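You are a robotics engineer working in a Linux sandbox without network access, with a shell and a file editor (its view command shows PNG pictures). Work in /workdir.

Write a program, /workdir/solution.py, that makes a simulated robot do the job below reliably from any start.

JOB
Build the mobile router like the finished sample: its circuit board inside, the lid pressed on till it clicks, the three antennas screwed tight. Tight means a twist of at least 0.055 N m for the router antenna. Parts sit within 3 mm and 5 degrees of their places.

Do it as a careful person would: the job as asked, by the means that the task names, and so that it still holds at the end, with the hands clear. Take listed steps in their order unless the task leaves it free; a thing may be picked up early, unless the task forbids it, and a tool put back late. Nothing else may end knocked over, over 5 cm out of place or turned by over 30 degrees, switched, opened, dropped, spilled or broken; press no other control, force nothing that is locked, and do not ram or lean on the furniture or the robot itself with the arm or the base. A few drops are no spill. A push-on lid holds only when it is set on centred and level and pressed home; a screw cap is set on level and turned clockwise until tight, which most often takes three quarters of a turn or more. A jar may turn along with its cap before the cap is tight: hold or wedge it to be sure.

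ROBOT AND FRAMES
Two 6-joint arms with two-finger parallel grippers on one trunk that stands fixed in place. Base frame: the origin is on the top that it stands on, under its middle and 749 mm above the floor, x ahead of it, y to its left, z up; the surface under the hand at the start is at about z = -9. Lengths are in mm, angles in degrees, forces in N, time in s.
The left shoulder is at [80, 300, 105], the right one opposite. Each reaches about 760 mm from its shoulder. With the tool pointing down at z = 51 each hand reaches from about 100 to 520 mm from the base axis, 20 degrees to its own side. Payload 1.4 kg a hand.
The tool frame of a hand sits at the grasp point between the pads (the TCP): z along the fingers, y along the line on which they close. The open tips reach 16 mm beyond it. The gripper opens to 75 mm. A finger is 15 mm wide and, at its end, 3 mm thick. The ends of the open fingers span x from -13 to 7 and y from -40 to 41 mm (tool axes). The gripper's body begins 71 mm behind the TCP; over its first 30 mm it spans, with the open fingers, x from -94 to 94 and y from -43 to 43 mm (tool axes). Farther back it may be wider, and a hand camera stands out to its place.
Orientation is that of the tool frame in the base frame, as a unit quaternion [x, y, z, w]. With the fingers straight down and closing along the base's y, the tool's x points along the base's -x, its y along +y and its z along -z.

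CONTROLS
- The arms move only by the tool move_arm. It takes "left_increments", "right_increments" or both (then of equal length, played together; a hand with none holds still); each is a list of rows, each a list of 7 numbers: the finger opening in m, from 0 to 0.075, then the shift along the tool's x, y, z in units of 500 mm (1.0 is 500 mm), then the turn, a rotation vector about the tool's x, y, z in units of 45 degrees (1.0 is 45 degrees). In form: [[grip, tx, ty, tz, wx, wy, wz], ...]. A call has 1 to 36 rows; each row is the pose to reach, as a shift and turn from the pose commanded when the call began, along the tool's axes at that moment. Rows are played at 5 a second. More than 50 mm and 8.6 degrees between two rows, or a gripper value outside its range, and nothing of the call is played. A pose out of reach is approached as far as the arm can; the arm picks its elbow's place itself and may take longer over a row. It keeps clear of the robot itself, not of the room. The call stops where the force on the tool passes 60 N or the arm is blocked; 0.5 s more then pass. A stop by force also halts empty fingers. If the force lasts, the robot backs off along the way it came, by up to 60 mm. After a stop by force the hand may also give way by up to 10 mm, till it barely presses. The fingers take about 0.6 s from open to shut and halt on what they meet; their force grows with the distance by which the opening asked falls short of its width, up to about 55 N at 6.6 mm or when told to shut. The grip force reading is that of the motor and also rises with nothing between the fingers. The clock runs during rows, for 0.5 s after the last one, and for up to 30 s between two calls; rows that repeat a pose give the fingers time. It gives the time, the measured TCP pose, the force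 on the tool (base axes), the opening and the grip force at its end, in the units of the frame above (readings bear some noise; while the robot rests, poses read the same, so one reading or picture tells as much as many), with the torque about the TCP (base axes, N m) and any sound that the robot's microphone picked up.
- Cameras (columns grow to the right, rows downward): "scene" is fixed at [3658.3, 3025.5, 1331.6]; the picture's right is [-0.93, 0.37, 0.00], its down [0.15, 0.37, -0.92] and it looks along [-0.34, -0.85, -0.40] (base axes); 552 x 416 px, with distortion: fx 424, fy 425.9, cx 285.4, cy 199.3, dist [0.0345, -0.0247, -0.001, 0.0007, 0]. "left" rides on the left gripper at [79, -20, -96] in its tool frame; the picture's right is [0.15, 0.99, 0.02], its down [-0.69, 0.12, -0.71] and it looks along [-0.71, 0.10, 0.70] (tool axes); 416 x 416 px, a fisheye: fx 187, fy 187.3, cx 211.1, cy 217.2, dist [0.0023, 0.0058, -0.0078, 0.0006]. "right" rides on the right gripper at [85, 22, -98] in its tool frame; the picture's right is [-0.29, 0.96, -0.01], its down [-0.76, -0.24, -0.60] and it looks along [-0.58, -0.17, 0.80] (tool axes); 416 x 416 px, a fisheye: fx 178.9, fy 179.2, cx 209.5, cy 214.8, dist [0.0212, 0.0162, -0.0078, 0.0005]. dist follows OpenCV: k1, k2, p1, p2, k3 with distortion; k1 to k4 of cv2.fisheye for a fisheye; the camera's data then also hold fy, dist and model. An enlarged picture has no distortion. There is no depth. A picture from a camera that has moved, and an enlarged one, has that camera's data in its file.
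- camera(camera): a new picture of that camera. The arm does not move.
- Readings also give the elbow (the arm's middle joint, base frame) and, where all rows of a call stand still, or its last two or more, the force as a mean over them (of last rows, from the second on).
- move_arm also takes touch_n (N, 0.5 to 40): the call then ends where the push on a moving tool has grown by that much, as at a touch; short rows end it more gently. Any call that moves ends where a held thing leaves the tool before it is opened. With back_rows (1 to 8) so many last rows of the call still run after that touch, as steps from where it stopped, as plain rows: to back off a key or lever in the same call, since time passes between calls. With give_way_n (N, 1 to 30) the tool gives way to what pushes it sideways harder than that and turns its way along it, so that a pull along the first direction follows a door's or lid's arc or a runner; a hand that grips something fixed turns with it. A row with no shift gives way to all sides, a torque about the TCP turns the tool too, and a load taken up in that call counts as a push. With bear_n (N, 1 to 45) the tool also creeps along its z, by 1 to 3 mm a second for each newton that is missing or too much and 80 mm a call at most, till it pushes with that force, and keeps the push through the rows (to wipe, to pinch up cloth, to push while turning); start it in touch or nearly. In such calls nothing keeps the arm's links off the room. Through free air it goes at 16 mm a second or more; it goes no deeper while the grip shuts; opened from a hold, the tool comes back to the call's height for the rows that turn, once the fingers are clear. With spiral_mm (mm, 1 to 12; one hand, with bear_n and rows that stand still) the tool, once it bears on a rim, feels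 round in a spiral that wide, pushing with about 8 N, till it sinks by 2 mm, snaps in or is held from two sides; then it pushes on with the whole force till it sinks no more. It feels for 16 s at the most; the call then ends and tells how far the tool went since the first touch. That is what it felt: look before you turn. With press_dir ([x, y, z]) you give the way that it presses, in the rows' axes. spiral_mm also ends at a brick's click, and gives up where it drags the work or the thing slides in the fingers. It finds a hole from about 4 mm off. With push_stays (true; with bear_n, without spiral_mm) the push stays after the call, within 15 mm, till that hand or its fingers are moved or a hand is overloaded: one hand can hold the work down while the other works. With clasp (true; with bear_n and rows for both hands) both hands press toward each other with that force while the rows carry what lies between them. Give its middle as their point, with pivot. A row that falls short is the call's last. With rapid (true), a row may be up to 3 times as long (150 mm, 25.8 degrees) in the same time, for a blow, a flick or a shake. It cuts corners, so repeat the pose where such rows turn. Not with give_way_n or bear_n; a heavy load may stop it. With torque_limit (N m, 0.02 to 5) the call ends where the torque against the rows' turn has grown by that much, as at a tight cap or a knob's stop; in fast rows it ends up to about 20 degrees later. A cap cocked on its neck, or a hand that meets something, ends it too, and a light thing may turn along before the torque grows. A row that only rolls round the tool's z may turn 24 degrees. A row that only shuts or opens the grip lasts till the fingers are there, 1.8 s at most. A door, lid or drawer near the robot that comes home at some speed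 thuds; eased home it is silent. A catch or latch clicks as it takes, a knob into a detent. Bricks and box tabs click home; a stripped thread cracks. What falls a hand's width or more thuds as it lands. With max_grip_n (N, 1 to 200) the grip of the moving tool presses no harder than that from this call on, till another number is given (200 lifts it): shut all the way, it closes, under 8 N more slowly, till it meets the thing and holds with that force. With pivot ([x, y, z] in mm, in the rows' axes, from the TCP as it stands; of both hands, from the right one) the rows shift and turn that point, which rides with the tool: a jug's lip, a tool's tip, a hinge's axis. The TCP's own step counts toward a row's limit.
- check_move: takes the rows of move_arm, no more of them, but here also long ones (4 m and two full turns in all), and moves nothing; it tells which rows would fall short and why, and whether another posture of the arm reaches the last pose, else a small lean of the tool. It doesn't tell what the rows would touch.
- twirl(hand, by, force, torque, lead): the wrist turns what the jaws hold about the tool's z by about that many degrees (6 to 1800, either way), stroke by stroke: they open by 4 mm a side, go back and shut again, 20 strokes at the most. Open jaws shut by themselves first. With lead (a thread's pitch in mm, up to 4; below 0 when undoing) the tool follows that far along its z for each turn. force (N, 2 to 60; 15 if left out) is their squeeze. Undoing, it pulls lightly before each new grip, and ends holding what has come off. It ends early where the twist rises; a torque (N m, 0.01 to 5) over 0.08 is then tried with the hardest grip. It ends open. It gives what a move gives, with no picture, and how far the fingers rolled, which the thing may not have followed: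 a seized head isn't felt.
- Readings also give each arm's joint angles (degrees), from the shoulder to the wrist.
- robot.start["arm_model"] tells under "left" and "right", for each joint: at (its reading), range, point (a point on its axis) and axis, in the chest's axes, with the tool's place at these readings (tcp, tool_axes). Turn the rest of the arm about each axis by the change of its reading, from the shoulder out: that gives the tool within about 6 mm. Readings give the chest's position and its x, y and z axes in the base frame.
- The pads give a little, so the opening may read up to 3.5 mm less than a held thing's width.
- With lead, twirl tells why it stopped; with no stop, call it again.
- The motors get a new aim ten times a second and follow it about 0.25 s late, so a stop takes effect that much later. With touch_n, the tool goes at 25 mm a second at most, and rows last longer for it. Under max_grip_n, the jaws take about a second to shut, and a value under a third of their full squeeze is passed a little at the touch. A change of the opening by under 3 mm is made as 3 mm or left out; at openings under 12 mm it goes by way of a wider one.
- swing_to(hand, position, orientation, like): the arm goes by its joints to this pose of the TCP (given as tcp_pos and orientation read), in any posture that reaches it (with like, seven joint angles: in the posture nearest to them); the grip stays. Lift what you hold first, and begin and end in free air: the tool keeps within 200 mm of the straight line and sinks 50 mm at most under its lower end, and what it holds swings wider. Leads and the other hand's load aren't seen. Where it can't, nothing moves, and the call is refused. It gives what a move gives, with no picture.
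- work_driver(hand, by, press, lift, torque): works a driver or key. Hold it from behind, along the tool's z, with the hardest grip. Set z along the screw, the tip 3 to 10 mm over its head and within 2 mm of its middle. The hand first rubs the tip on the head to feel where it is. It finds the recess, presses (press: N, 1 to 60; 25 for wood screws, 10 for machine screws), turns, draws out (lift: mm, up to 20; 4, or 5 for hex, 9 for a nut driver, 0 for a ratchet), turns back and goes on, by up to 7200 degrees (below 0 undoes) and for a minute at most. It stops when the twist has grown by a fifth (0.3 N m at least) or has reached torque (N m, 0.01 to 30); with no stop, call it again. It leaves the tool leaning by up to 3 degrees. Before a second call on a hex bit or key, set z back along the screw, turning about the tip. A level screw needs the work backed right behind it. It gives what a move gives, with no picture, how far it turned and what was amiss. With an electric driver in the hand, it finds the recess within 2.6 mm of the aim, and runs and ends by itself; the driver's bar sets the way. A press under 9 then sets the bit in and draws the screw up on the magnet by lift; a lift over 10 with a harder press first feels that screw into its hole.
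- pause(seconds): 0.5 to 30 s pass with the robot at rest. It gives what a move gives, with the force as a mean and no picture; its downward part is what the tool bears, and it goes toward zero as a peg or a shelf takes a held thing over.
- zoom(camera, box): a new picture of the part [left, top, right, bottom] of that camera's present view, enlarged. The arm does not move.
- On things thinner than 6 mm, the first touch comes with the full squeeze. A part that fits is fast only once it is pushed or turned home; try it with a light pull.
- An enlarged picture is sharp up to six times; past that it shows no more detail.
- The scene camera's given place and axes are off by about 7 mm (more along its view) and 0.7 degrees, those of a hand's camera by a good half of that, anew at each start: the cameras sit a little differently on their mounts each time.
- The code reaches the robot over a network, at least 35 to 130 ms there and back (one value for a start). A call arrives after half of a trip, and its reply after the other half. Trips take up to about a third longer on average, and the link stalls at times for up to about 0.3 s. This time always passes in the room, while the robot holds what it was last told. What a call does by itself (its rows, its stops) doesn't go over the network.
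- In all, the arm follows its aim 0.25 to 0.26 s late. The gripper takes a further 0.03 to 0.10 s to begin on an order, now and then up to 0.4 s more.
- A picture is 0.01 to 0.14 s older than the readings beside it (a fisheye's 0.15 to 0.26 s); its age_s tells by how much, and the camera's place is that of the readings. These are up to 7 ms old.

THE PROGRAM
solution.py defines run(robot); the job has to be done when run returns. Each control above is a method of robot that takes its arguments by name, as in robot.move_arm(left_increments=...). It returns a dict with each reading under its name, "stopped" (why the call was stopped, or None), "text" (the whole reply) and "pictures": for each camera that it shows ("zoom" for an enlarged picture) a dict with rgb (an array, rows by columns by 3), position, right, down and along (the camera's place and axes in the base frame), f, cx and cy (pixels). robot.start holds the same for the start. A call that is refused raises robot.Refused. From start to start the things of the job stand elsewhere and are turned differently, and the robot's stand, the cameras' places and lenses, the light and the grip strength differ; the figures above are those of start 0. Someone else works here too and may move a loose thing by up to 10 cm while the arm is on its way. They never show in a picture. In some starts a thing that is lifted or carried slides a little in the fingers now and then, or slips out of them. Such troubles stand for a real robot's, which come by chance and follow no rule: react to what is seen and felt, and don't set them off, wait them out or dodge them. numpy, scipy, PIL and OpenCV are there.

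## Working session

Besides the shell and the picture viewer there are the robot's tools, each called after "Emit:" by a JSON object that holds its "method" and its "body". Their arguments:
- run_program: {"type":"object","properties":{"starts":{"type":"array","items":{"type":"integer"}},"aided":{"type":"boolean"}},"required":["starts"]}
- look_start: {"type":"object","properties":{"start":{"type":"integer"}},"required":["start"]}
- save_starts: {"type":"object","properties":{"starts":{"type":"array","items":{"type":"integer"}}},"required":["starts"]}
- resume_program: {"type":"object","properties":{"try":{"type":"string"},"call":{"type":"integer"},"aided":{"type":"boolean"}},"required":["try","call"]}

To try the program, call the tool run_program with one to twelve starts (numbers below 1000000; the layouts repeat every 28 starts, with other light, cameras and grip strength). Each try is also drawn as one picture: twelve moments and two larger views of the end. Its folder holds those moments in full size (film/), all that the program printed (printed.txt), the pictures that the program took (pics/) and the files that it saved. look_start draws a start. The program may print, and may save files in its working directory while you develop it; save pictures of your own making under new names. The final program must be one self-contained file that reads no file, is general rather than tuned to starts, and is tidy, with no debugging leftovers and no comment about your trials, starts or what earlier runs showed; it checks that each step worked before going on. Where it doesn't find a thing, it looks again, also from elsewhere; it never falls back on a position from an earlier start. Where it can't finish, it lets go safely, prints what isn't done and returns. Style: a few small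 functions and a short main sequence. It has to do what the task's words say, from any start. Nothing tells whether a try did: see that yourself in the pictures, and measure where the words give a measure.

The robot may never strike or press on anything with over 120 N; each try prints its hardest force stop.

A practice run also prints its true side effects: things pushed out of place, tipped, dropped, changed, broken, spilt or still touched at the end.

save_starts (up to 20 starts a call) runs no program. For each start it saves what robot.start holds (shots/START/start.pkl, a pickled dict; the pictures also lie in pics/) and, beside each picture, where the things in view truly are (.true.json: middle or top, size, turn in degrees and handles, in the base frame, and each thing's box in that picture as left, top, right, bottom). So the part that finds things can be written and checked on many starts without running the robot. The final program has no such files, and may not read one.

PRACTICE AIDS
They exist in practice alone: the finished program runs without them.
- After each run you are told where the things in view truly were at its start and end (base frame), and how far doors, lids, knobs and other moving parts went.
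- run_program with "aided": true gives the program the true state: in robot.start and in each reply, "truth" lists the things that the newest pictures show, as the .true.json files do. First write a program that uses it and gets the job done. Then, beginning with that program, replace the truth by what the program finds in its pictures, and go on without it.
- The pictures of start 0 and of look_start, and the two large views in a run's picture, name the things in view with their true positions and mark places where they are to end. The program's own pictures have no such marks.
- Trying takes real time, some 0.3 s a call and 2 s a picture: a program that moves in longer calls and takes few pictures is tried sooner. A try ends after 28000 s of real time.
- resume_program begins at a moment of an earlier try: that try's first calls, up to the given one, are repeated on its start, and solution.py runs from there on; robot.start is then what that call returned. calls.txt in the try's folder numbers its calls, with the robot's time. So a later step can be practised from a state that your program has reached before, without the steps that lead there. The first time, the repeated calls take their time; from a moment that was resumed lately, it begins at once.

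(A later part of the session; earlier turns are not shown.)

Emit:
{"method": "run_program", "body": {"starts": [16]}}

```text
start 16: the program ran to its end; ended at 213 s after 224 calls; force stops 0; side effects: none; picture: runs/010_start16/film.png
truly, at the start (base frame, mm): router bottom shell middle [194.0, -105.0, 15.0], turned 107.0 degrees; router circuit board middle [382.0, -285.0, 4.0], turned -85.0 degrees; router lid middle [373.0, -23.0, 5.0], turned -114.0 degrees; router antenna middle [142.0, 175.0, 40.0], turned 134.0 degrees; router antenna middle [167.0, 138.0, 40.0], turned 34.0 degrees; router antenna middle [191.0, 102.0, 40.0], turned 61.0 degrees; antenna holder middle [167.0, 138.0, 8.0], turned -56.0 degrees
truly, at the end (base frame, mm): router bottom shell middle [194.0, -105.0, 15.0], turned 107.0 degrees; router circuit board middle [382.0, -285.0, 4.0], turned -85.0 degrees; router lid middle [373.0, -23.0, 5.0], turned -114.0 degrees; router antenna middle [142.0, 175.0, 40.0], turned 134.0 degrees; router antenna middle [167.0, 138.0, 40.0], turned 34.0 degrees; router antenna middle [191.0, 102.0, 40.0], turned 61.0 degrees; antenna holder middle [167.0, 138.0, 8.0], turned -56.0 degrees
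 1.2 48.1 -0.1 -0.7  0.5] [0.9, 2.0, 3.1] ["right joints allow a turn about the tool's z of: [120.0, -130.0]", "stopped in row 17 (right hand): the force on the tool changed by as much as was asked; the commanded pose now lies on the row's line, as far along as the tool got"]
after touch offset [ 0.04  0.64 -0.26  0.54  0.1  -0.49] dead [0.36 1.   0.75 0.81 0.55 0.54]
bear 10 None 190.3 [-1.2  0.3 48.4 -0.5 -0.6 -0. ] [-0.7, -0.9, 12.4] ["right joints allow a turn about the tool's z of: [120.0, -130.0]"]
bear 25 None 193.4 [-1.2  0.4 48.7 -0.5 -0.6 -0. ] [-0.3, -0.3, 25.9] ["right joints allow a turn about the tool's z of: [120.0, -130.0]"]
bear 44 None 196.3 [ 1.8  0.6 52.5 -0.4  0.4 -0. ] [-3.7, -1.5, 46.5] ["right joints allow a turn about the tool's z of: [120.0, -130.0]"]
after bear offset [  0.35   3.49   6.87 -12.79   0.88   0.35] dead [ 0.36  0.49 -0.29  1.79  0.64  0.48]
z 20 None 203.4 [-0.3 -0.1 14.5 -0.2 -0.2 -0.1] [0.2, -0.2, 1.6] ["right joints allow a turn about the tool's z of: [120.0, -130.0]"]
      [ 0.12  0.51  0.79 -1.13  0.2   0.26]
z 40 None 204.4 [ 0.5 -0.5 33.3 -0.2 -0.3 -0.1] [-0.2, -0.4, 1.1] ["right joints allow a turn about the tool's z of: [120.0, -130.0]"]
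      [ 0.16  0.98  0.59 -1.29  0.17  0.31]
z 45 None 205.4 [-1.  -0.2 38.6 -0.4 -0.6 -0.1] [-0.4, -1.2, 1.9] ["right joints allow a turn about the tool's z of: [120.0, -130.0]"]
      [ 0.22  1.04  0.52 -0.9   0.31  0.37]
z 50 None 206.4 [-1.4  0.  43.6 -0.2 -0.6 -0.1] [0.3, -0.2, 2.2] ["right joints allow a turn about the tool's z of: [120.0, -130.0]"]
      [ 0.11  0.96  0.62 -0.94  0.2   0.25]
z 55 None 207.4 [-1.4 -0.3 47.9 -0.1 -0.5 -0.1] [0.6, -0.7, 4.2] ["right joints allow a turn about the tool's z of: [120.0, -130.0]"]
      [ 0.12  0.94  0.8  -1.24  0.12  0.27]
z 60 None 208.4 [-1.4 -0.2 48.  -0.1 -0.5 -0.1] [0.6, -0.5, 7.5] ["right joints allow a turn about the tool's z of: [120.0, -130.0]"]
      [ 0.1   1.48  1.42 -2.4   0.12  0.25]
z 70 None 209.4 [-1.5 -0.2 48.3 -0.1 -0.5 -0.1] [0.9, -0.2, 16.7] ["right joints allow a turn about the tool's z of: [120.0, -130.0]"]
      [ 0.11  2.61  2.6  -4.71  0.12  0.26]
z 80 None 210.3 [-1.3 -0.  49.1 -0.2 -0.4 -0.1] [0.9, -0.3, 25.7] ["right joints allow a turn about the tool's z of: [120.0, -130.0]"]
      [ 0.08  3.75  3.65 -7.01  0.14  0.23]
z 90 None 211.3 [ 1.1 -0.2 51.7 -0.2  0.3 -0.1] [1.8, -0.7, 31.7] ["right joints allow a turn about the tool's z of: [120.0, -130.0]"]
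      [ 0.12  4.68  4.38 -9.37  0.19  0.27]
```

```bash
cd /workdir; head -14 $(ls -d runs/*|tail -1)/printed.txt
```

```text
0 xy [2.   1.24 1.34 1.13 1.65 1.57 1.42 1.28] z [1.38 1.02 0.5  0.43 0.85 0.81 0.65 0.88] ang [0.41 0.29 0.21 0.21 0.36 0.31 0.3  0.38]
1 xy [1.91 1.59 1.47 1.25 1.55 1.29 1.32 1.32] z [1.57 0.76 0.83 0.78 0.57 1.31 0.68 1.17] ang [0.44 0.31 0.31 0.3  0.3  0.37 0.26 0.29]
2 xy [2.22 1.15 1.21 2.14 1.78 1.12 2.65 1.97] z [1.3  0.91 0.44 1.2  0.97 0.79 1.81 1.34] ang [0.44 0.3  0.32 0.39 0.34 0.3  0.52 0.36]
after servo offset [ 0.05 -0.07  0.42 -0.17  0.03  0.23] dead [0.38 1.08 1.07 0.67 0.63 0.66]
swing 0.8000000000000114 [-0.08 -0.01 -0.03 -0.03 -0.09  0.04]
after swing offset [-0.    0.33 -0.03  0.14  0.01 -0.01] dead [0.29 1.41 0.58 0.86 0.43 0.5 ]
above None 173.6 [-1.8  1.7 -5.3 -0.1 -0.5  0.5] [0.6, 0.4, 2.7] ["right joints allow a turn about the tool's z of: [120.0, -130.0]"]
touch stopped in row 17 (right hand): the force on the tool changed by as much as was asked; the commanded pose now lies on the row's line, as far along as the tool got 177.5 [-1.2  1.2 48.1 -0.1 -0.7  0.5] [0.9, 2.0, 3.1] ["right joints allow a turn about the tool's z of: [120.0, -130.0]", "stopped in row 17 (right hand): the force on the tool changed by as much as was asked; the commanded pose now lies on the row's line, as far along as the tool got"]
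after touch offset [ 0.04  0.64 -0.26  0.54  0.1  -0.49] dead [0.36 1.   0.75 0.81 0.55 0.54]
bear 10 None 190.3 [-1.2  0.3 48.4 -0.5 -0.6 -0. ] [-0.7, -0.9, 12.4] ["right joints allow a turn about the tool's z of: [120.0, -130.0]"]
bear 25 None 193.4 [-1.2  0.4 48.7 -0.5 -0.6 -0. ] [-0.3, -0.3, 25.9] ["right joints allow a turn about the tool's z of: [120.0, -130.0]"]
bear 44 None 196.3 [ 1.8  0.6 52.5 -0.4  0.4 -0. ] [-3.7, -1.5, 46.5] ["right joints allow a turn about the tool's z of: [120.0, -130.0]"]
after bear offset [  0.35   3.49   6.87 -12.79   0.88   0.35] dead [ 0.36  0.49 -0.29  1.79  0.64  0.48]
z 20 None 203.4 [-0.3 -0.1 14.5 -0.2 -0.2 -0.1] [0.2, -0.2, 1.6] ["right joints allow a turn about the tool's z of: [120.0, -130.0]"]
```

```bash
cd /workdir && ls -la . src dev tools runs v | head -120 && cat src/10_geometry.py
```

```text
.:
total 48
drwxr-xr-x 10 agent agent 4096 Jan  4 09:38 .
drwxr-xr-x 22 root  root  4096 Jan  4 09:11 ..
drwxr-xr-x  2 agent agent 4096 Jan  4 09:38 dev
drwxr-xr-x  2 agent agent 4096 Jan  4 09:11 pics
drwxr-xr-x 20 agent agent 4096 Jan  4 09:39 runs
drwxr-xr-x 30 agent agent 4096 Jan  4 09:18 shots
-rw-r--r--  1 agent agent 7616 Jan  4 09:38 solution.py
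drwxr-xr-x  2 agent agent 4096 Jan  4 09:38 src
drwxr-xr-x  3 agent agent 4096 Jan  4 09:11 start0
drwxr-xr-x  2 agent agent 4096 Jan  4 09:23 tools
drwxr-xr-x  2 agent agent 4096 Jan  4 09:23 v

dev:
total 82048
drwxr-xr-x  2 agent agent     4096 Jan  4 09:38 .
drwxr-xr-x 10 agent agent     4096 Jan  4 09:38 ..
-rw-r--r--  1 agent agent     4553 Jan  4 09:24 base0.py
-rw-r--r--  1 agent agent      568 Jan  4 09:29 cal1.py
-rw-r--r--  1 agent agent   208526 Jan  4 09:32 cal2.pkl
-rw-r--r--  1 agent agent     2494 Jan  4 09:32 cal2.py
-rw-r--r--  1 agent agent     1392 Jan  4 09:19 e1.py
-rw-r--r--  1 agent agent      759 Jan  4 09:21 e2.py
-rw-r--r--  1 agent agent     1213 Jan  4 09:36 e3.py
-rw-r--r--  1 agent agent     1978 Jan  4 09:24 e4.py
-rw-r--r--  1 agent agent     2037 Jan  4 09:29 e5.py
-rw-r--r--  1 agent agent     3473 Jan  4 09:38 e6.py
-rw-r--r--  1 agent agent     2216 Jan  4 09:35 fing.pkl
-rw-r--r--  1 agent agent     1859 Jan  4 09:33 fing.py
-rw-r--r--  1 agent agent     2422 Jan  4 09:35 fing2.py
-rw-r--r--  1 agent agent     1257 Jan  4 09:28 fit1.py
-rw-r--r--  1 agent agent     1682 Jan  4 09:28 fit2.py
-rw-r--r--  1 agent agent 41848707 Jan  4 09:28 fits.pkl
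-rw-r--r--  1 agent agent 41874093 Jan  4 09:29 fits2.pkl
-rw-r--r--  1 agent agent     1595 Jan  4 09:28 models0.py
-rw-r--r--  1 agent agent     5780 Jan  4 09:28 vis0.py

runs:
total 80
drwxr-xr-x 20 agent agent 4096 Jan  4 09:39 .
drwxr-xr-x 10 agent agent 4096 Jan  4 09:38 ..
drwxr-xr-x  3 agent agent 4096 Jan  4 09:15 002_start1
drwxr-xr-x  4 agent agent 4096 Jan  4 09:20 004_start16
drwxr-xr-x  4 agent agent 4096 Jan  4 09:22 005_start16
drwxr-xr-x  4 agent agent 4096 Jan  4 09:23 006_start0
drwxr-xr-x  4 agent agent 4096 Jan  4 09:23 006_start16
drwxr-xr-x  4 agent agent 4096 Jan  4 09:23 006_start9
drwxr-xr-x  4 agent agent 4096 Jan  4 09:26 007_start11
drwxr-xr-x  4 agent agent 4096 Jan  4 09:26 007_start13
drwxr-xr-x  4 agent agent 4096 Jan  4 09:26 007_start16
drwxr-xr-x  4 agent agent 4096 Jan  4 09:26 007_start8
drwxr-xr-x  4 agent agent 4096 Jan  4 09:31 008_start11
drwxr-xr-x  4 agent agent 4096 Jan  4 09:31 008_start15
drwxr-xr-x  4 agent agent 4096 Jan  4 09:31 008_start20
drwxr-xr-x  4 agent agent 4096 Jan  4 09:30 008_start24
drwxr-xr-x  4 agent agent 4096 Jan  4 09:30 008_start27
drwxr-xr-x  4 agent agent 4096 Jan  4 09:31 008_start9
drwxr-xr-x  4 agent agent 4096 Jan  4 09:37 009_start16
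drwxr-xr-x  4 agent agent 4096 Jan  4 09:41 010_start16

src:
total 16
drwxr-xr-x  2 agent agent 4096 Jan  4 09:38 .
drwxr-xr-x 10 agent agent 4096 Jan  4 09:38 ..
-rw-r--r--  1 agent agent 4143 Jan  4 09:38 10_geometry.py

tools:
total 20
drwxr-xr-x  2 agent agent 4096 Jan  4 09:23 .
drwxr-xr-x 10 agent agent 4096 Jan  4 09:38 ..
-rw-r--r--  1 agent agent  524 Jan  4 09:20 mont.py
-rw-r--r--  1 agent agent  922 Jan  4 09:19 ov.py
-rw-r--r--  1 agent agent 1384 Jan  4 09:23 plot.py

v:
total 5956
drwxr-xr-x  2 agent agent    4096 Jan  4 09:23 .
drwxr-xr-x 10 agent agent    4096 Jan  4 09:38 ..
-rw-r--r--  1 agent agent  701238 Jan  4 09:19 all_left0.jpg
-rw-r--r--  1 agent agent  715639 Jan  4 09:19 all_left1.jpg
-rw-r--r--  1 agent agent  761516 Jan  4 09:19 all_right0.jpg
-rw-r--r--  1 agent agent  721282 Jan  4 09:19 all_right1.jpg
-rw-r--r--  1 agent agent 1337132 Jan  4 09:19 all_scene0.jpg
-rw-r--r--  1 agent agent 1425160 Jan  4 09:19 all_scene1.jpg
-rw-r--r--  1 agent agent  329170 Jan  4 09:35 t.jpg
-rw-r--r--  1 agent agent   84627 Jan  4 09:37 t.png
"""Builds the mobile router: board into the shell, lid pressed on, three antennas screwed tight.

Parts are found by fitting outline models to the hand cameras' pictures. The same fits calibrate
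the arms, whose readings are off by several degrees. Lengths are in mm, angles in degrees.
"""
import itertools

import cv2
import numpy as np
from numpy.linalg import inv, norm, solve
from scipy.spatial import ConvexHull
from scipy.spatial.transform import Rotation


class Trouble(Exception):
    """A step did not work."""


# ---------------------------------------------------------------- poses (4 x 4 matrices)

def pose(rotation=np.eye(3), position=(0, 0, 0)):
    matrix = np.eye(4)
    matrix[:3, :3], matrix[:3, 3] = rotation, position
    return matrix


def shift(x=0., y=0., z=0.):
    return pose(position=(x, y, z))


def turn(axis, angle):
    i, j = {"x": (1, 2), "y": (2, 0), "z": (0, 1)}[axis]
    matrix, cos, sin = np.eye(4), np.cos(np.radians(angle)), np.sin(np.radians(angle))
    matrix[i, i], matrix[i, j], matrix[j, i], matrix[j, j] = cos, -sin, sin, cos
    return matrix


def from_twist(vector):
    return pose(cv2.Rodrigues(np.radians(np.array(vector[3:], float)))[0], vector[:3])


def twist(matrix):
    """Shift and rotation vector of a pose."""
    return np.r_[matrix[:3, 3], Rotation.from_matrix(matrix[:3, :3]).as_rotvec(degrees=True)]


def apply(matrix, points):
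    return np.asarray(points, float) @ matrix[:3, :3].T + matrix[:3, 3]


def unit(vectors):
    return vectors / (norm(vectors, axis=-1, keepdims=True) + 1e-12)


def heading(vector):
    return np.degrees(np.arctan2(vector[1], vector[0]))


def tilt(matrix):
    return np.degrees(np.arccos(np.clip(matrix[2, 2], -1, 1)))


def flat(x, y, z, yaw):
    return shift(x, y, z) @ turn("z", yaw)


def derivative(function, x, indices=None):
    """Numerical Jacobian; columns other than indices stay zero."""
    base, steps = function(x), np.eye(len(x)) * 1e-3
    columns = np.zeros((len(base), len(x)))
    for i in range(len(x)) if indices is None else indices:
        columns[:, i] = (function(x + steps[i]) - base) / 1e-3
    return columns


DOWN = turn("y", 180)


# ---------------------------------------------------------------- arm kinematics
# Joints: swing, shoulder, elbow, wrist pitch, wrist lean, roll.

SHOULDER = {"left": np.array([60., 300, 105]), "right": np.array([60., -300, 105])}
JOINT_MIN = np.array([-140, -80, 22, -85, -85, -114])
JOINT_MAX = np.array([140, 110, 165, 86, 85, 114])
FRICTION = np.array([.45, 1.2, 1., .72, .65, .68])  # how far a moving joint trails its command
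BACKLASH = np.array([.18, .07, .03, .08, .1, .06])


def forward(side, q):
    chain = pose(position=SHOULDER[side]) @ turn("z", q[0]) @ shift(20) @ turn("y", q[1])
    chain = chain @ shift(z=264) @ turn("y", q[2]) @ shift(-60, 0, 245) @ turn("y", q[3])
    return chain @ shift(z=74) @ turn("x", q[4]) @ turn("z", q[5]) @ shift(44, 0, 166.2)


def inverse(side, tool):
    wrist = apply(tool, [-44, 0, -166.2]) - SHOULDER[side]
    swing = heading(wrist)
    r = DOWN @ turn("z", -swing) @ tool
    pitch, roll = 180 + heading((r[2, 2], r[0, 2])), heading((r[1, 1], r[1, 0]))
    out, _, up = apply(turn("z", -swing), wrist) - apply(turn("y", pitch), [0, 0, 74]) - [20, 0, 0]
    span, upper, fore = np.hypot(out, up), 264, np.hypot(60, 245)
    cosines = [(span**2 + upper**2 - fore**2) / (2 * upper * span),
               (span**2 - upper**2 - fore**2) / (2 * upper * fore)]
    rise, bend = np.degrees(np.arccos(np.clip(cosines, -1, 1)))
    shoulder, elbow = heading((up, out)) - rise, bend + heading((245, 60))
    return np.array([swing, shoulder, elbow, pitch - shoulder - elbow, -np.degrees(np.arcsin(r[1, 2])), roll])


def gravity_load(side, q):
    """Rough torque (N m) that the arm's own weight puts on each joint."""
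    def energy(q):
        hand = apply(forward(side, q), [-30, 0, -120])[2]
        upper, fore = np.radians([q[1], q[1] + q[2]])
        return np.array([1.2 * hand + 581 * np.cos(upper) + 245 * np.cos(fore) + 60 * np.sin(fore)])
    return -9.81e-3 * np.degrees(derivative(energy, q, range(1, 5))[0])
```

```bash
cd /workdir && cat dev/vis0.py dev/models0.py
```

```text
import numpy as np, cv2
from scipy.spatial import ConvexHull
from scipy.spatial.transform import Rotation as Rot
def pose(R=np.eye(3),p=(0,0,0)):
    T=np.eye(4);T[:3,:3]=R;T[:3,3]=p;return T
inv=np.linalg.inv
def apply(T,P): return np.asarray(P,float)@T[:3,:3].T+T[:3,3]
def unit(v): return v/(np.linalg.norm(v,axis=-1,keepdims=True)+1e-12)
def from_twist(x): return pose(Rot.from_rotvec(x[3:],degrees=True).as_matrix(),x[:3])
def twist(T): return np.r_[T[:3,3],Rot.from_matrix(T[:3,:3]).as_rotvec(degrees=True)]
LIGHT=np.array([.2,.35,.45]);GREEN=np.array([-1.,1,0]);GREY=np.array([-1.,-.1,.7]);BRASS=np.array([.8,.5,-1.]);WOOD=np.array([.3,.4,.3]);BLACK=np.array([-.9,-.3,.3])
def rect(x,y,w,h,z): return np.array([[x+a*w/2,y+b*h/2,z] for a,b in((-1,-1),(1,-1),(1,1),(-1,1))])
def ring(x,y,r,z,n=20):
    a=np.arange(n)*2*np.pi/n;return np.c_[x+r*np.cos(a),y+r*np.sin(a),np.full(n,z)]
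class Shape:
    def __init__(s,edges=(),hulls=()): s.edges=np.array(edges).reshape(-1,6,3);s.hulls=list(hulls)
    def __add__(s,o): return Shape(np.r_[s.edges,o.edges],s.hulls+o.hulls)
def loft(rings,key,hole=False,solid=True,gap=3.,tag=0):
    R=np.array(rings,float);N=np.roll(R,-1,1)
    side=unit(np.cross(N[:-1]-R[:-1],R[1:]-R[:-1]))*(-1 if hole else 1)
    up=np.broadcast_to(unit(np.cross(R[0,1]-R[0,0],R[0,2]-R[0,1])),(1,*R.shape[1:]))
    F=np.r_[-up,side,up];E=[]
    segs=[(R[i,j],N[i,j],F[i,j],F[i+1,j]) for i in range(len(R)) for j in range(R.shape[1])]
    segs+=[(R[i,j],R[i+1,j],side[i,j-1],side[i,j]) for i in range(len(R)-1) for j in range(R.shape[1]) if np.linalg.norm(R[i+1,j]-R[i,j])>gap]
    for a,b,n1,n2 in segs:
        n=max(1,int(np.linalg.norm(b-a)/gap))
        E+=[(a+(b-a)*(k+.5)/n,unit(b-a),n1,n2,key,(tag,0,0)) for k in range(n)]
    return Shape(E,[np.unique(ConvexHull(R.reshape(-1,3)).equations.round(4),axis=0)] if solid and not hole else [])
def box(x,y,w,h,z0,z1,key,**k): return loft([rect(x,y,w,h,z0),rect(x,y,w,h,z1)],key,**k)
def rod(x,y,prof,key,n=20,**k): return loft([ring(x,y,r,z,n) for r,z in prof],key,**k)
def mark(x,y,w,h,z,key,**k): return box(x,y,w,h,z,z+.01,key,solid=False,**k)
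def total(l): return sum(l,Shape())
def hidden(P,eye,hulls):
    out=np.zeros(len(P),bool);D=eye-P
    for H in hulls:
        gap=-(P@H[:,:3].T+H[:,3]+.25);rate=D@H[:,:3].T+1e-9;t=gap/rate
        out|=np.where(rate<0,t,0).max(1).clip(0)<np.where(rate>0,t,1).min(1)
    return out
class View:
    def __init__(s,p):
        s.p=p;s.rgb=cv2.GaussianBlur(p['rgb'].astype('f4'),(0,0),.7)
        U,_,V=np.linalg.svd(np.array([p['right'],p['down'],p['along']]).T);s.T=pose(U@V,p['position'])
    def project(s,P):
        p=s.p;f=np.array([p['f'],p.get('fy',p['f'])]);c=np.array([p['cx'],p['cy']])
        if p.get('model')!='fisheye': return c+f*P[...,:2]/P[...,2:].clip(1)
        r=np.linalg.norm(P[...,:2],axis=-1,keepdims=True)+1e-9;th=np.arctan2(r,P[...,2:]).clip(0,1.4)
        return c+f*P[...,:2]/r*th*np.polyval([*p['dist'][::-1],1],th*th)
    def sample(s,u):
        u=u.astype('f4');return cv2.remap(s.rgb,u[...,0],u[...,1],cv2.INTER_LINEAR,borderMode=cv2.BORDER_REPLICATE)
def outline(view,shape,T,blockers=()):
    """T: shape in camera (may hold scale)"""
    eye=inv(T)[:3,3];E=shape.edges;v=eye-E[:,0]
    E=E[(E[:,2]*v).sum(1)*(E[:,3]*v).sum(1)<0]
    E=E[~hidden(E[:,0],eye,shape.hulls)]
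    P=apply(T,E[:,0]);u=view.project(P)
    t=unit(view.project(apply(T,E[:,0]+.1*E[:,1]))-u);n=t[:,::-1]*[1,-1]
    n*=np.sign(((view.project(apply(T,E[:,0]+.1*(E[:,2]+E[:,3])))-u)*n).sum(1))[:,None]
    keep=((u>4)&(u<411)).all(1)&~hidden(P,np.zeros(3),blockers)
    return E[keep],u[keep],n[keep]
def evidence(view,E,u,n,R):
    d=np.arange(-R-2,R+3.);L=u[:,None]+d[:,None]*n[:,None];t=n[:,None,::-1]*[1,-1]
    c=(view.sample(L)+view.sample(L+t)+view.sample(L-t))/3
    l=np.log(c+12)
    return ((l[:,:-4]-l[:,4:])*E[:,None,4]).sum(2),np.linalg.norm(c[:,1:-3]-c[:,3:-1],axis=2)
def measure(view,E,u,n,R):
    e,g=evidence(view,E,u,n,R+1);d=np.arange(-R,R+1);e=e[:,1:-1]
    a,b,c=g[:,:-2],g[:,1:-1],g[:,2:]
    sc=np.where((b>=a)&(b>c),(e.clip(0)*b)**.33,0)*np.exp(-.5*(d/R)**2)
    k=sc.argmax(1);i=np.arange(len(k));a,b,c=a[i,k],b[i,k],c[i,k]
    return d[k]+(.5*(a-c)/(a-2*b+c-1e-9)).clip(-.5,.5),np.where(sc[i,k]>0,((e[i,k]-.04)/.1).clip(0,1),0)
def jac(view,E,u,n,T):
    return np.stack([((view.project(apply(T@from_twist(.01*x),E[:,0]))-u)*n).sum(1)*100 for x in np.eye(6)],1)
def coarse(view,shape,T,span,blockers=()):
    E,u,n=outline(view,shape,T,blockers);J=jac(view,E,u,n,T)
    R=int(np.hypot(J[:,0],J[:,1]).max()*span*1.8)+8
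    e=evidence(view,E,u,n,R)[0].clip(0,.25);e=cv2.blur(cv2.dilate(e,np.ones((1,5))),(5,1))
    g=np.arange(-span,span+.1,1.5)
    X=np.stack(np.meshgrid(g,g,[-12,-6,0,6,12],0,0,[-4,-2,0,2,4]),-1).reshape(-1,6)
    k=(X@J.T+R+.5).astype(int).clip(0,2*R)
    return T@from_twist(X[e[np.arange(len(e)),k].sum(1).argmax()])
def fit(view,shape,T,radii=(10,8,6,4,3,2,2),sig=(15,15,15,5,5,5),blockers=()):
    T0=T;W=np.diag(1/np.array(sig,float)**2)
    for R in radii:
        E,u,n=outline(view,shape,T,blockers);d,w0=measure(view,E,u,n,R);J=jac(view,E,u,n,T);x=np.zeros(6)
        for it in range(6):
            s=R*.22*(2 if it<2 else 1);w=w0/(1+((d-J@x)/s)**2)**2/(s*s*8)
            H=J.T@(J*w[:,None])+W;x=np.linalg.solve(H,J.T@(w*d)+W@twist(inv(T)@T0))
        T=T@from_twist(x)
    return T,float(np.mean(w0*(np.abs(d-J@x)<1))),H
def draw(view,shape,T,k=2,blockers=()):
    im=cv2.resize(view.p['rgb'][:,:,::-1],None,fx=k,fy=k,interpolation=cv2.INTER_CUBIC)
    E,u,n=outline(view,shape,T,blockers);d,w=measure(view,E,u,n,2)
    for a,g in zip(u,(np.abs(d)<1)&(w>.3)): cv2.circle(im,tuple(np.round(((a+.5)*k-.5)*8).astype(int)),int(5*k),(255,0,255) if g else (255,255,0),-1,cv2.LINE_AA,3)
    return im
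PAR=dict(
board=dict(W=46,t=1.6,hx=42,hy=14,hr=4,sx=0,sy=-8,sw=28,sh=22,sz=17,cx=-39,cy=-8,cw=22,ch=20,cz=5,x1=28.5,x2=43.5,y1=-2.5,y2=-14.5,kw=9,kh=7,kz=2.8),
lid=dict(W=58,H=18,t=2,hx=42,hy=14,hr=4,vx=15,vp=5,vw=2,vy=-12,vh=18,lx=-50,lp=9,ly=-18,lw=4),
shell=dict(W=58,H=10,wall=3,hx=42,hy=14,r=3.2,z1=37.5,r2=2,z2=39,fl=2),
holder=dict(W=40,H=24,hx=45,r0=7,ra=7,za=68,r1=5.5,z1=85,r2=4.5,z2=86))
def make(name,p):
    g=type('P',(),p)
    if name=='board': return total([box(0,0,112,g.W,0,g.t,GREEN),box(g.sx,g.sy,g.sw,g.sh,g.t,g.sz,-GREEN*.7+LIGHT*.5),box(g.cx,g.cy,g.cw,g.ch,g.t,g.cz,-GREEN)]+[rod(x*g.hx,g.hy,[(g.hr,0),(g.hr,g.t)],GREEN,12,hole=True) for x in(-1,0,1)]+[box(x,y,g.kw,g.kh,g.t,g.kz,np.array([.2,-1,0])) for x in(g.x1,g.x2) for y in(g.y1,g.y2)])
    if name=='lid': return total([box(0,0,124,g.W,0,g.H,LIGHT)]+[rod(x*g.hx,g.hy,[(g.hr,g.H-g.t),(g.hr,g.H)],LIGHT,12,hole=True) for x in(-1,0,1)]+[mark(g.vx+g.vp*i,g.vy,g.vw,g.vh,g.H,-LIGHT,gap=6) for i in range(8)]+[mark(g.lx+g.lp*i,g.ly,g.lw,g.lw,g.H,np.array([-1,.3,0]),gap=2) for i in range(3)])
    if name=='shell': return total([box(0,0,124,g.W,0,g.H,GREY,solid=False),mark(0,0,124-2*g.wall,g.W-2*g.wall,g.H,-LIGHT)]+[rod(x*g.hx,g.hy,[(g.r,g.fl),(g.r,g.z1),(g.r2,g.z2)],BRASS,16) for x in(-1,0,1)])
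    if name=='holder': return total([box(0,0,130,g.W,0,g.H,WOOD)]+[rod(x*g.hx,0,[(g.r0,g.H),(g.ra,g.za),(g.r1,g.z1),(g.r2,g.z2)],BLACK) for x in(-1,0,1)])
NAMES={'board':'router circuit board','lid':'router lid','shell':'router bottom shell','holder':'antenna holder'};LEN={'board':112,'lid':124,'shell':124,'holder':130}
```

```bash
cd /workdir && cat dev/e6.py dev/base0.py dev/e5.py; cat tools/mont.py tools/plot.py
```

```text
import pickle
np.set_printoptions(linewidth=200,suppress=True)
class A0:
    def __init__(s,robot,side):
        s.robot=robot;s.side=side;s.read(robot.start);s.aim=s.q.copy();s.grip=75;s.push=np.zeros(6)
    def read(s,r):
        s.r=r;s.q=inverse(s.side,pose(Rotation.from_quat(r[s.side+'_orientation']).as_matrix(),r[s.side+'_tcp_pos']))
    def play(s,aims,**k):
        o=inv(forward(s.side,s.aim))
        rows=[[s.grip/1000,*(twist(o@forward(s.side,a))/[500,500,500,45,45,45]).tolist()] for a in aims]
        s.read(s.robot.move_arm(**{s.side+'_increments':rows},**k));s.aim=np.array(aims[-1])
    def swing(s,T):
        s.read(s.robot.swing_to(hand=s.side,position=T[:3,3].tolist(),orientation=Rotation.from_matrix(T[:3,:3]).as_quat().tolist()));s.aim=inverse(s.side,T)
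    def servo(s,goal,tip,mode,n=8):
        errs=[]
        for i in range(n):
            f=lambda q:twist(inv(goal@tip)@forward(s.side,q)@tip)/[.25,.25,.6,.6,.6,.3]
            J=derivative(f,s.q);e=-solve(J.T@J+np.eye(6)*(1 if i else 0),J.T@f(s.q))
            d=np.sign(e)*(abs(e)>.04);lag=(s.aim-s.q)*d
            if mode==0: aim=s.q+e+d*FRICTION
            if mode==1: aim=s.q+e*.8+d*np.maximum(lag,FRICTION*.85)
            if mode==2: aim=s.q+e*.6+d*np.maximum(lag,FRICTION*.95)
            if i==0: aim=s.q+e+d*FRICTION*.9
            aim=np.where(d!=0,aim,s.aim)
            s.play([aim]*(2 if i==0 else 1))
            errs.append(twist(inv(goal@tip)@forward(s.side,s.q)@tip))
        return errs
def run(robot):
    A=A0(robot,'right');T0=flat(260,-60,100,20)@DOWN
    A.swing(shift(z=30)@T0);A.play([inverse('right',T0)]*3)
    rng=np.random.default_rng(0);out={}
    for k in range(8):
        for mode in range(3):
            out.setdefault(mode,[]).append(A.servo(T0@from_twist(rng.normal(0,[3,3,3,.5,.5,.5])),shift(z=70),mode))
    for m,e in out.items():
        e=np.array(e);print(m,'xy',np.sqrt((e[...,:2]**2).sum(2).mean(0)).round(2),'z',np.sqrt((e[...,2]**2).mean(0)).round(2),'ang',np.sqrt((e[...,3:]**2).sum(2).mean(0)).round(2))
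    def probe(tag):
        a=A.aim.copy();A.play([a+1.5,a+2.5,a+2.5,a+1,a,a,a]);u=A.q-a;A.play([a-1.5,a-2.5,a-2.5,a-1,a,a,a]);print(tag,'offset',((u+A.q-a)/2).round(2),'dead',((u-A.q+a)/2).round(2))
    probe('after servo')
    t=A.r['time'];q=A.q.copy();A.swing(forward('right',A.q));print('swing',A.r['time']-t,(A.q-q).round(2));probe('after swing')
    A.grip=0;T0=flat(280,-200,60,20)@DOWN;A.swing(shift(z=30)@T0);A.play([inverse('right',T0)]*3)
    show=lambda tag:print(tag,A.r['stopped'],A.r['time'],twist(inv(T0)@forward('right',A.q)).round(1),A.r['right_force'],[l for l in A.r['text'].split('\n') if not l.startswith(('left_','right_','chest','head','time'))])
    show('above')
    A.play([inverse('right',T0@shift(z=z)) for z in range(4,80,4)],touch_n=5);show('touch')
    A.aim=A.q.copy();A.play([inverse('right',shift(z=z)@forward('right',A.q)) for z in (20,40,50)]);probe('after touch')
    A.swing(T0);A.play([inverse('right',T0@shift(z=z)) for z in range(4,80,4)],touch_n=5);A.aim=A.q.copy()
    for F in (10,25,44):
        A.play([A.aim]*12,bear_n=F);show(f'bear {F}');A.aim=A.q.copy()
    A.play([inverse('right',shift(z=z)@forward('right',A.q)) for z in (20,40,50)]);probe('after bear')
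    A.swing(T0)
    for z in (20,40,45,50,55,60,70,80,90):
        A.play([inverse('right',T0@shift(z=z))]*2);show(f'z {z}');print('     ',(A.aim-A.q).round(2))
    A.play([inverse('right',T0@shift(z=z)) for z in (60,30,0)])
import numpy as np, cv2, pickle, time
from scipy.spatial.transform import Rotation as Rot
def T_(R,p):
    T=np.eye(4);T[:3,:3]=R;T[:3,3]=p;return T
def inv(T):
    return T_(T[:3,:3].T,-T[:3,:3].T@T[:3,3])
def rz(a): return Rot.from_euler('z',a,degrees=True).as_matrix()
def ry(a): return Rot.from_euler('y',a,degrees=True).as_matrix()
DOWN=np.diag([-1.,1,-1])
def down(p,yaw=0,pitch=0): return T_(rz(yaw)@ry(pitch)@DOWN,p)
LOG=[]
class Arm:
    def __init__(s,robot,h):
        s.r=robot;s.h=h;s.last=robot.start;s.cmd=s.pose();s.grip=75
    def pose(s):
        return T_(Rot.from_quat(s.last[s.h+'_orientation']).as_matrix(),s.last[s.h+'_tcp_pos'])
    def rows(s,T,step=30,ang=8):
        D=inv(s.cmd)@T;w=Rot.from_matrix(D[:3,:3]).as_rotvec(degrees=True);t=D[:3,3]
        n=int(max(1,np.ceil(np.linalg.norm(t)/step),np.ceil(np.linalg.norm(w)/ang)))
        return [[s.grip/1000,*(t*i/n/500),*(w*i/n/45)] for i in range(1,n+1)]
    def move(s,T,step=30,hold=0,**k):
        rows=s.rows(T,step);rows+=[rows[-1]]*hold
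        s.last=s.r.move_arm(**{s.h+'_increments':[list(map(float,r)) for r in rows]},**k);s.cmd=T.copy()
        LOG.append(('move',s.h,T.copy(),s.last));return s.last
    def swing(s,T):
        s.last=s.r.swing_to(hand=s.h,position=T[:3,3].tolist(),orientation=Rot.from_matrix(T[:3,:3]).as_quat().tolist());s.cmd=T.copy()
        LOG.append(('swing',s.h,T.copy(),s.last));return s.last
    def cam(s):
        s.last=s.r.camera(camera=s.h);LOG.append(('cam',s.h,None,s.last));return s.last['pictures'][s.h]
    def zoom(s,box):
        r=s.r.zoom(camera=s.h,box=[int(b) for b in box]);LOG.append(('zoom',s.h,box,r));return r['pictures']['zoom']
def proj(p,X):
    v=np.array([p['right'],p['down'],p['along']])@(np.asarray(X,float)-p['position'])
    r=np.hypot(v[0],v[1]);th=np.arctan2(r,v[2]);k=p['dist'];td=th*(1+k[0]*th**2+k[1]*th**4+k[2]*th**6+k[3]*th**8)
    return np.array([p['cx']+p['f']*td*v[0]/r,p['cy']+p['fy']*td*v[1]/r])
def dump(): pickle.dump(LOG,open('log.pkl','wb'))
def rx(a): return Rot.from_euler('x',a,degrees=True).as_matrix()
def fk(h,q):
    """q: azimuth, shoulder, elbow, wrist pitch, wrist side, roll"""
    T=T_(rz(q[0]),[60,300 if h=='left' else -300,105])@T_(ry(q[1]),[20,0,0])@T_(ry(q[2]),[0,0,264])@T_(ry(q[3]),[-60,0,245])@T_(rx(q[4]),[0,0,74])@T_(rz(q[5]),[0,0,0])
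    return T@T_(np.eye(3),[44,0,166.2])
def ik(h,T):
    w=(T@[-44,0,-166.2,1])[:3]-[60,300 if h=='left' else -300,105]
    az=np.degrees(np.arctan2(w[1],w[0]))
    pitch,side,roll=Rot.from_matrix(ry(-180)@rz(-az)@T[:3,:3]).as_euler('YXZ',degrees=True);pitch+=180
    v=rz(-az)@w-ry(pitch)@[0,0,74]-[20,0,0]
    d=np.hypot(v[0],v[2]);a,b=264,np.hypot(60,245)
    el=np.degrees(np.arccos(np.clip((d*d-a*a-b*b)/(2*a*b),-1,1)))
    sh=np.degrees(np.arctan2(v[0],v[2])-np.arccos(np.clip((d*d+a*a-b*b)/(2*a*d),-1,1)))
    el+=np.degrees(np.arctan2(60,245))
    return np.array([az,sh,el,pitch-sh-el,side,roll])
LO=np.array([-140,-80,16,-85,-85,-115]);HI=np.array([140,110,170,86.5,85,115])
def ok(h,T):
    q=ik(h,T);return np.all(q>LO) and np.all(q<HI) and np.abs(fk(h,q)-T).max()<.1
def jmove(A,T,hold=2):
    q0,q1=ik(A.h,A.cmd),ik(A.h,T)
    n=1
    while True:
        P=[fk(A.h,q0+(q1-q0)*i/n) for i in range(n+1)]
        if all(np.linalg.norm(a[:3,3]-b[:3,3])<35 and Rot.from_matrix(a[:3,:3].T@b[:3,:3]).magnitude()<.125 for a,b in zip(P,P[1:])): break
        n+=1
    P=P[1:]+[T]*hold
    for i in range(0,len(P),20):
        rows=[]
        for X in P[i:i+20]:
            D=inv(A.cmd)@X;rows.append([float(v) for v in [A.grip/1000,*(D[:3,3]/500),*(Rot.from_matrix(D[:3,:3]).as_rotvec(degrees=True)/45)]])
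        A.last=A.r.move_arm(**{A.h+'_increments':rows});A.cmd=X.copy();LOG.append(('move',A.h,X.copy(),A.last))
        if A.last['stopped'] or 'reach' in A.last['text']:
            print('!!',A.last['stopped'],[l for l in A.last['text'].split('\n') if 'reach' in l]);A.cmd=A.pose();return
def campose(A):
    p=A.r.start['pictures'][A.h];T0=T_(Rot.from_quat(A.r.start[A.h+'_orientation']).as_matrix(),A.r.start[A.h+'_tcp_pos'])
    C=A.pose()@inv(T0)@T_(np.array([p['right'],p['down'],p['along']]).T,p['position'])
    return dict(p,position=C[:3,3],right=C[:3,0],down=C[:3,1],along=C[:3,2])
def zoom_on(A,P,m=8):
    c=campose(A);u=np.array([proj(c,X) for X in P]);lo,hi=u.min(0)-m,u.max(0)+m
    mid,w=(lo+hi)/2,(hi-lo).max()/2
    mid=np.clip(mid,w,416-w)
    return A.zoom([*(mid-w),*(mid+w)])
TR={}
def truth():
    for e in LOG:
        for t in e[3].get('truth',[]):
            TR[t['name']]=t
    return TR
def run(robot):
    L,R=Arm(robot,'left'),Arm(robot,'right');LOG.append(('start',None,None,robot.start))
    rng=np.random.default_rng(int(robot.start['pictures']['left']['f']*10))
    t0=time.time()
    try:
        sg={'left':-1,'right':1}
        high=lambda A,az,roll=0: fk(A.h,[az,-8,90,85,0,roll])
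        for A in (L,R):
            T=A.cmd.copy();q=ik(A.h,T);jmove(A,high(A,q[0]))
        for A in (L,R):
            for az,roll in ((0,0),(40,0),(70,30)):
                jmove(A,high(A,az*sg[A.h],-roll*sg[A.h]));A.cam()
            jmove(A,fk(A.h,[-30*sg[A.h],-8,105,85,0,0]))
            for g in (0,20,75):
                A.grip=g;A.move(A.cmd,hold=4)
                zoom_on(A,[(A.pose()@[0,y,z,1])[:3] for y in (-g/2-8,g/2+8) for z in(-25,20)])
        n='router lid'
        c=np.array(truth()[n]['centre'])
        for A in (L,R):
            az=np.degrees(np.arctan2(c[1]+300*sg[A.h],c[0]-60))
            if np.hypot(c[1]+300*sg[A.h],c[0]-60)>400: continue
            jmove(A,high(A,az))
            def shot():
                t=truth()[n];c=np.array(t['centre']);sz=np.array(t['size'])/2
                zoom_on(A,[c+rz(t['yaw'])@(sz*[a,b,d]) for a in(-1,1) for b in(-1,1) for d in (-1,1)],12)
            for roll in (-100,-55,-10,35,85,50,-40,0):
                t=truth()[n];c=np.array(t['centre'])
                for k in range(200):
                    p=c+rz(az+roll)@[rng.uniform(-10,20),rng.uniform(-10,10),0];p[2]=t['foot_top_z'][1]+rng.uniform(50,70)
                    T=down(p,az+roll+rng.uniform(-8,8));T[:3,:3]=Rot.from_rotvec([*rng.normal(0,3+k/20,2),0],degrees=True).as_matrix()@T[:3,:3]
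                    if ok(A.h,T) and np.hypot(*(T@[90,0,-95,1])[:2])>90: break
                else: continue
                jmove(A,T,4);shot()
            q0=ik(A.h,A.cmd)
            for i in range(14):
                jmove(A,fk(A.h,q0+rng.choice([-1,1],6)*np.array([1.2,1.9,1.7,1.5,1.5,1.5])),4);shot()
            jmove(A,high(A,az));jmove(A,high(A,0))
    finally: dump();print('real',time.time()-t0)
import sys,cv2,numpy as np,os
# mont.py out cols scale files...
out,cols,sc=sys.argv[1],int(sys.argv[2]),float(sys.argv[3]);ims=[]
for f in sys.argv[4:]:
    im=cv2.imread(f);im=cv2.resize(im,(int(416*sc),int(416*sc)),interpolation=cv2.INTER_AREA if sc<1 else cv2.INTER_CUBIC)
    cv2.putText(im,os.path.basename(f)[:-4],(3,14),0,0.45,(0,255,255),1);ims.append(im)
while len(ims)%cols: ims.append(ims[0]*0)
cv2.imwrite(out,np.vstack([np.hstack(ims[i:i+cols]) for i in range(0,len(ims),cols)]),[cv2.IMWRITE_JPEG_QUALITY,92])
import numpy as np,cv2
COL=[(0,0,255),(0,160,0),(255,0,0),(0,160,200),(200,0,200),(160,160,0),(0,0,0),(120,120,120)]
def plot(series,w=400,h=300,title='',lim=None,dots=False):
    im=np.full((h,w,3),255,np.uint8)
    X=np.concatenate([np.asarray(s[0],float) for s in series]);Y=np.concatenate([np.asarray(s[1],float) for s in series])
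    x0,x1,y0,y1=lim or (np.nanmin(X),np.nanmax(X)+1e-9,np.nanmin(Y),np.nanmax(Y)+1e-9)
    f=lambda x,y:(int(35+(x-x0)/(x1-x0)*(w-45)),int(h-18-(y-y0)/(y1-y0)*(h-35)))
    def ticks(a,b):
        st=10**np.floor(np.log10((b-a)/4));st*=[m for m in(1,2,5,10) if (b-a)/st/m<=9][0];return np.arange(np.ceil(a/st),b/st+1e-9)*st
    for t in ticks(x0,x1): cv2.line(im,f(t,y0),f(t,y1),(220,)*3);cv2.putText(im,'%g'%round(t,6),(f(t,y0)[0]-8,h-4),0,.35,(0,0,0))
    for t in ticks(y0,y1): cv2.line(im,f(x0,t),f(x1,t),(220,)*3);cv2.putText(im,'%g'%round(t,6),(2,f(x0,t)[1]+3),0,.35,(0,0,0))
    for i,(x,y) in enumerate(series):
        p=[f(a,b) for a,b in zip(x,y) if np.isfinite(a+b)]
        if not dots: cv2.polylines(im,[np.array(p)],False,COL[i%8],1,cv2.LINE_AA)
        for q in p: cv2.circle(im,q,2 if dots else 1,COL[i%8],-1)
    cv2.putText(im,title,(40,12),0,.45,(0,0,0));return im
def grid(ims,cols):
    ims=list(ims)
    while len(ims)%cols: ims.append(ims[0]*0)
    return np.vstack([np.hstack(ims[i:i+cols]) for i in range(0,len(ims),cols)])
```

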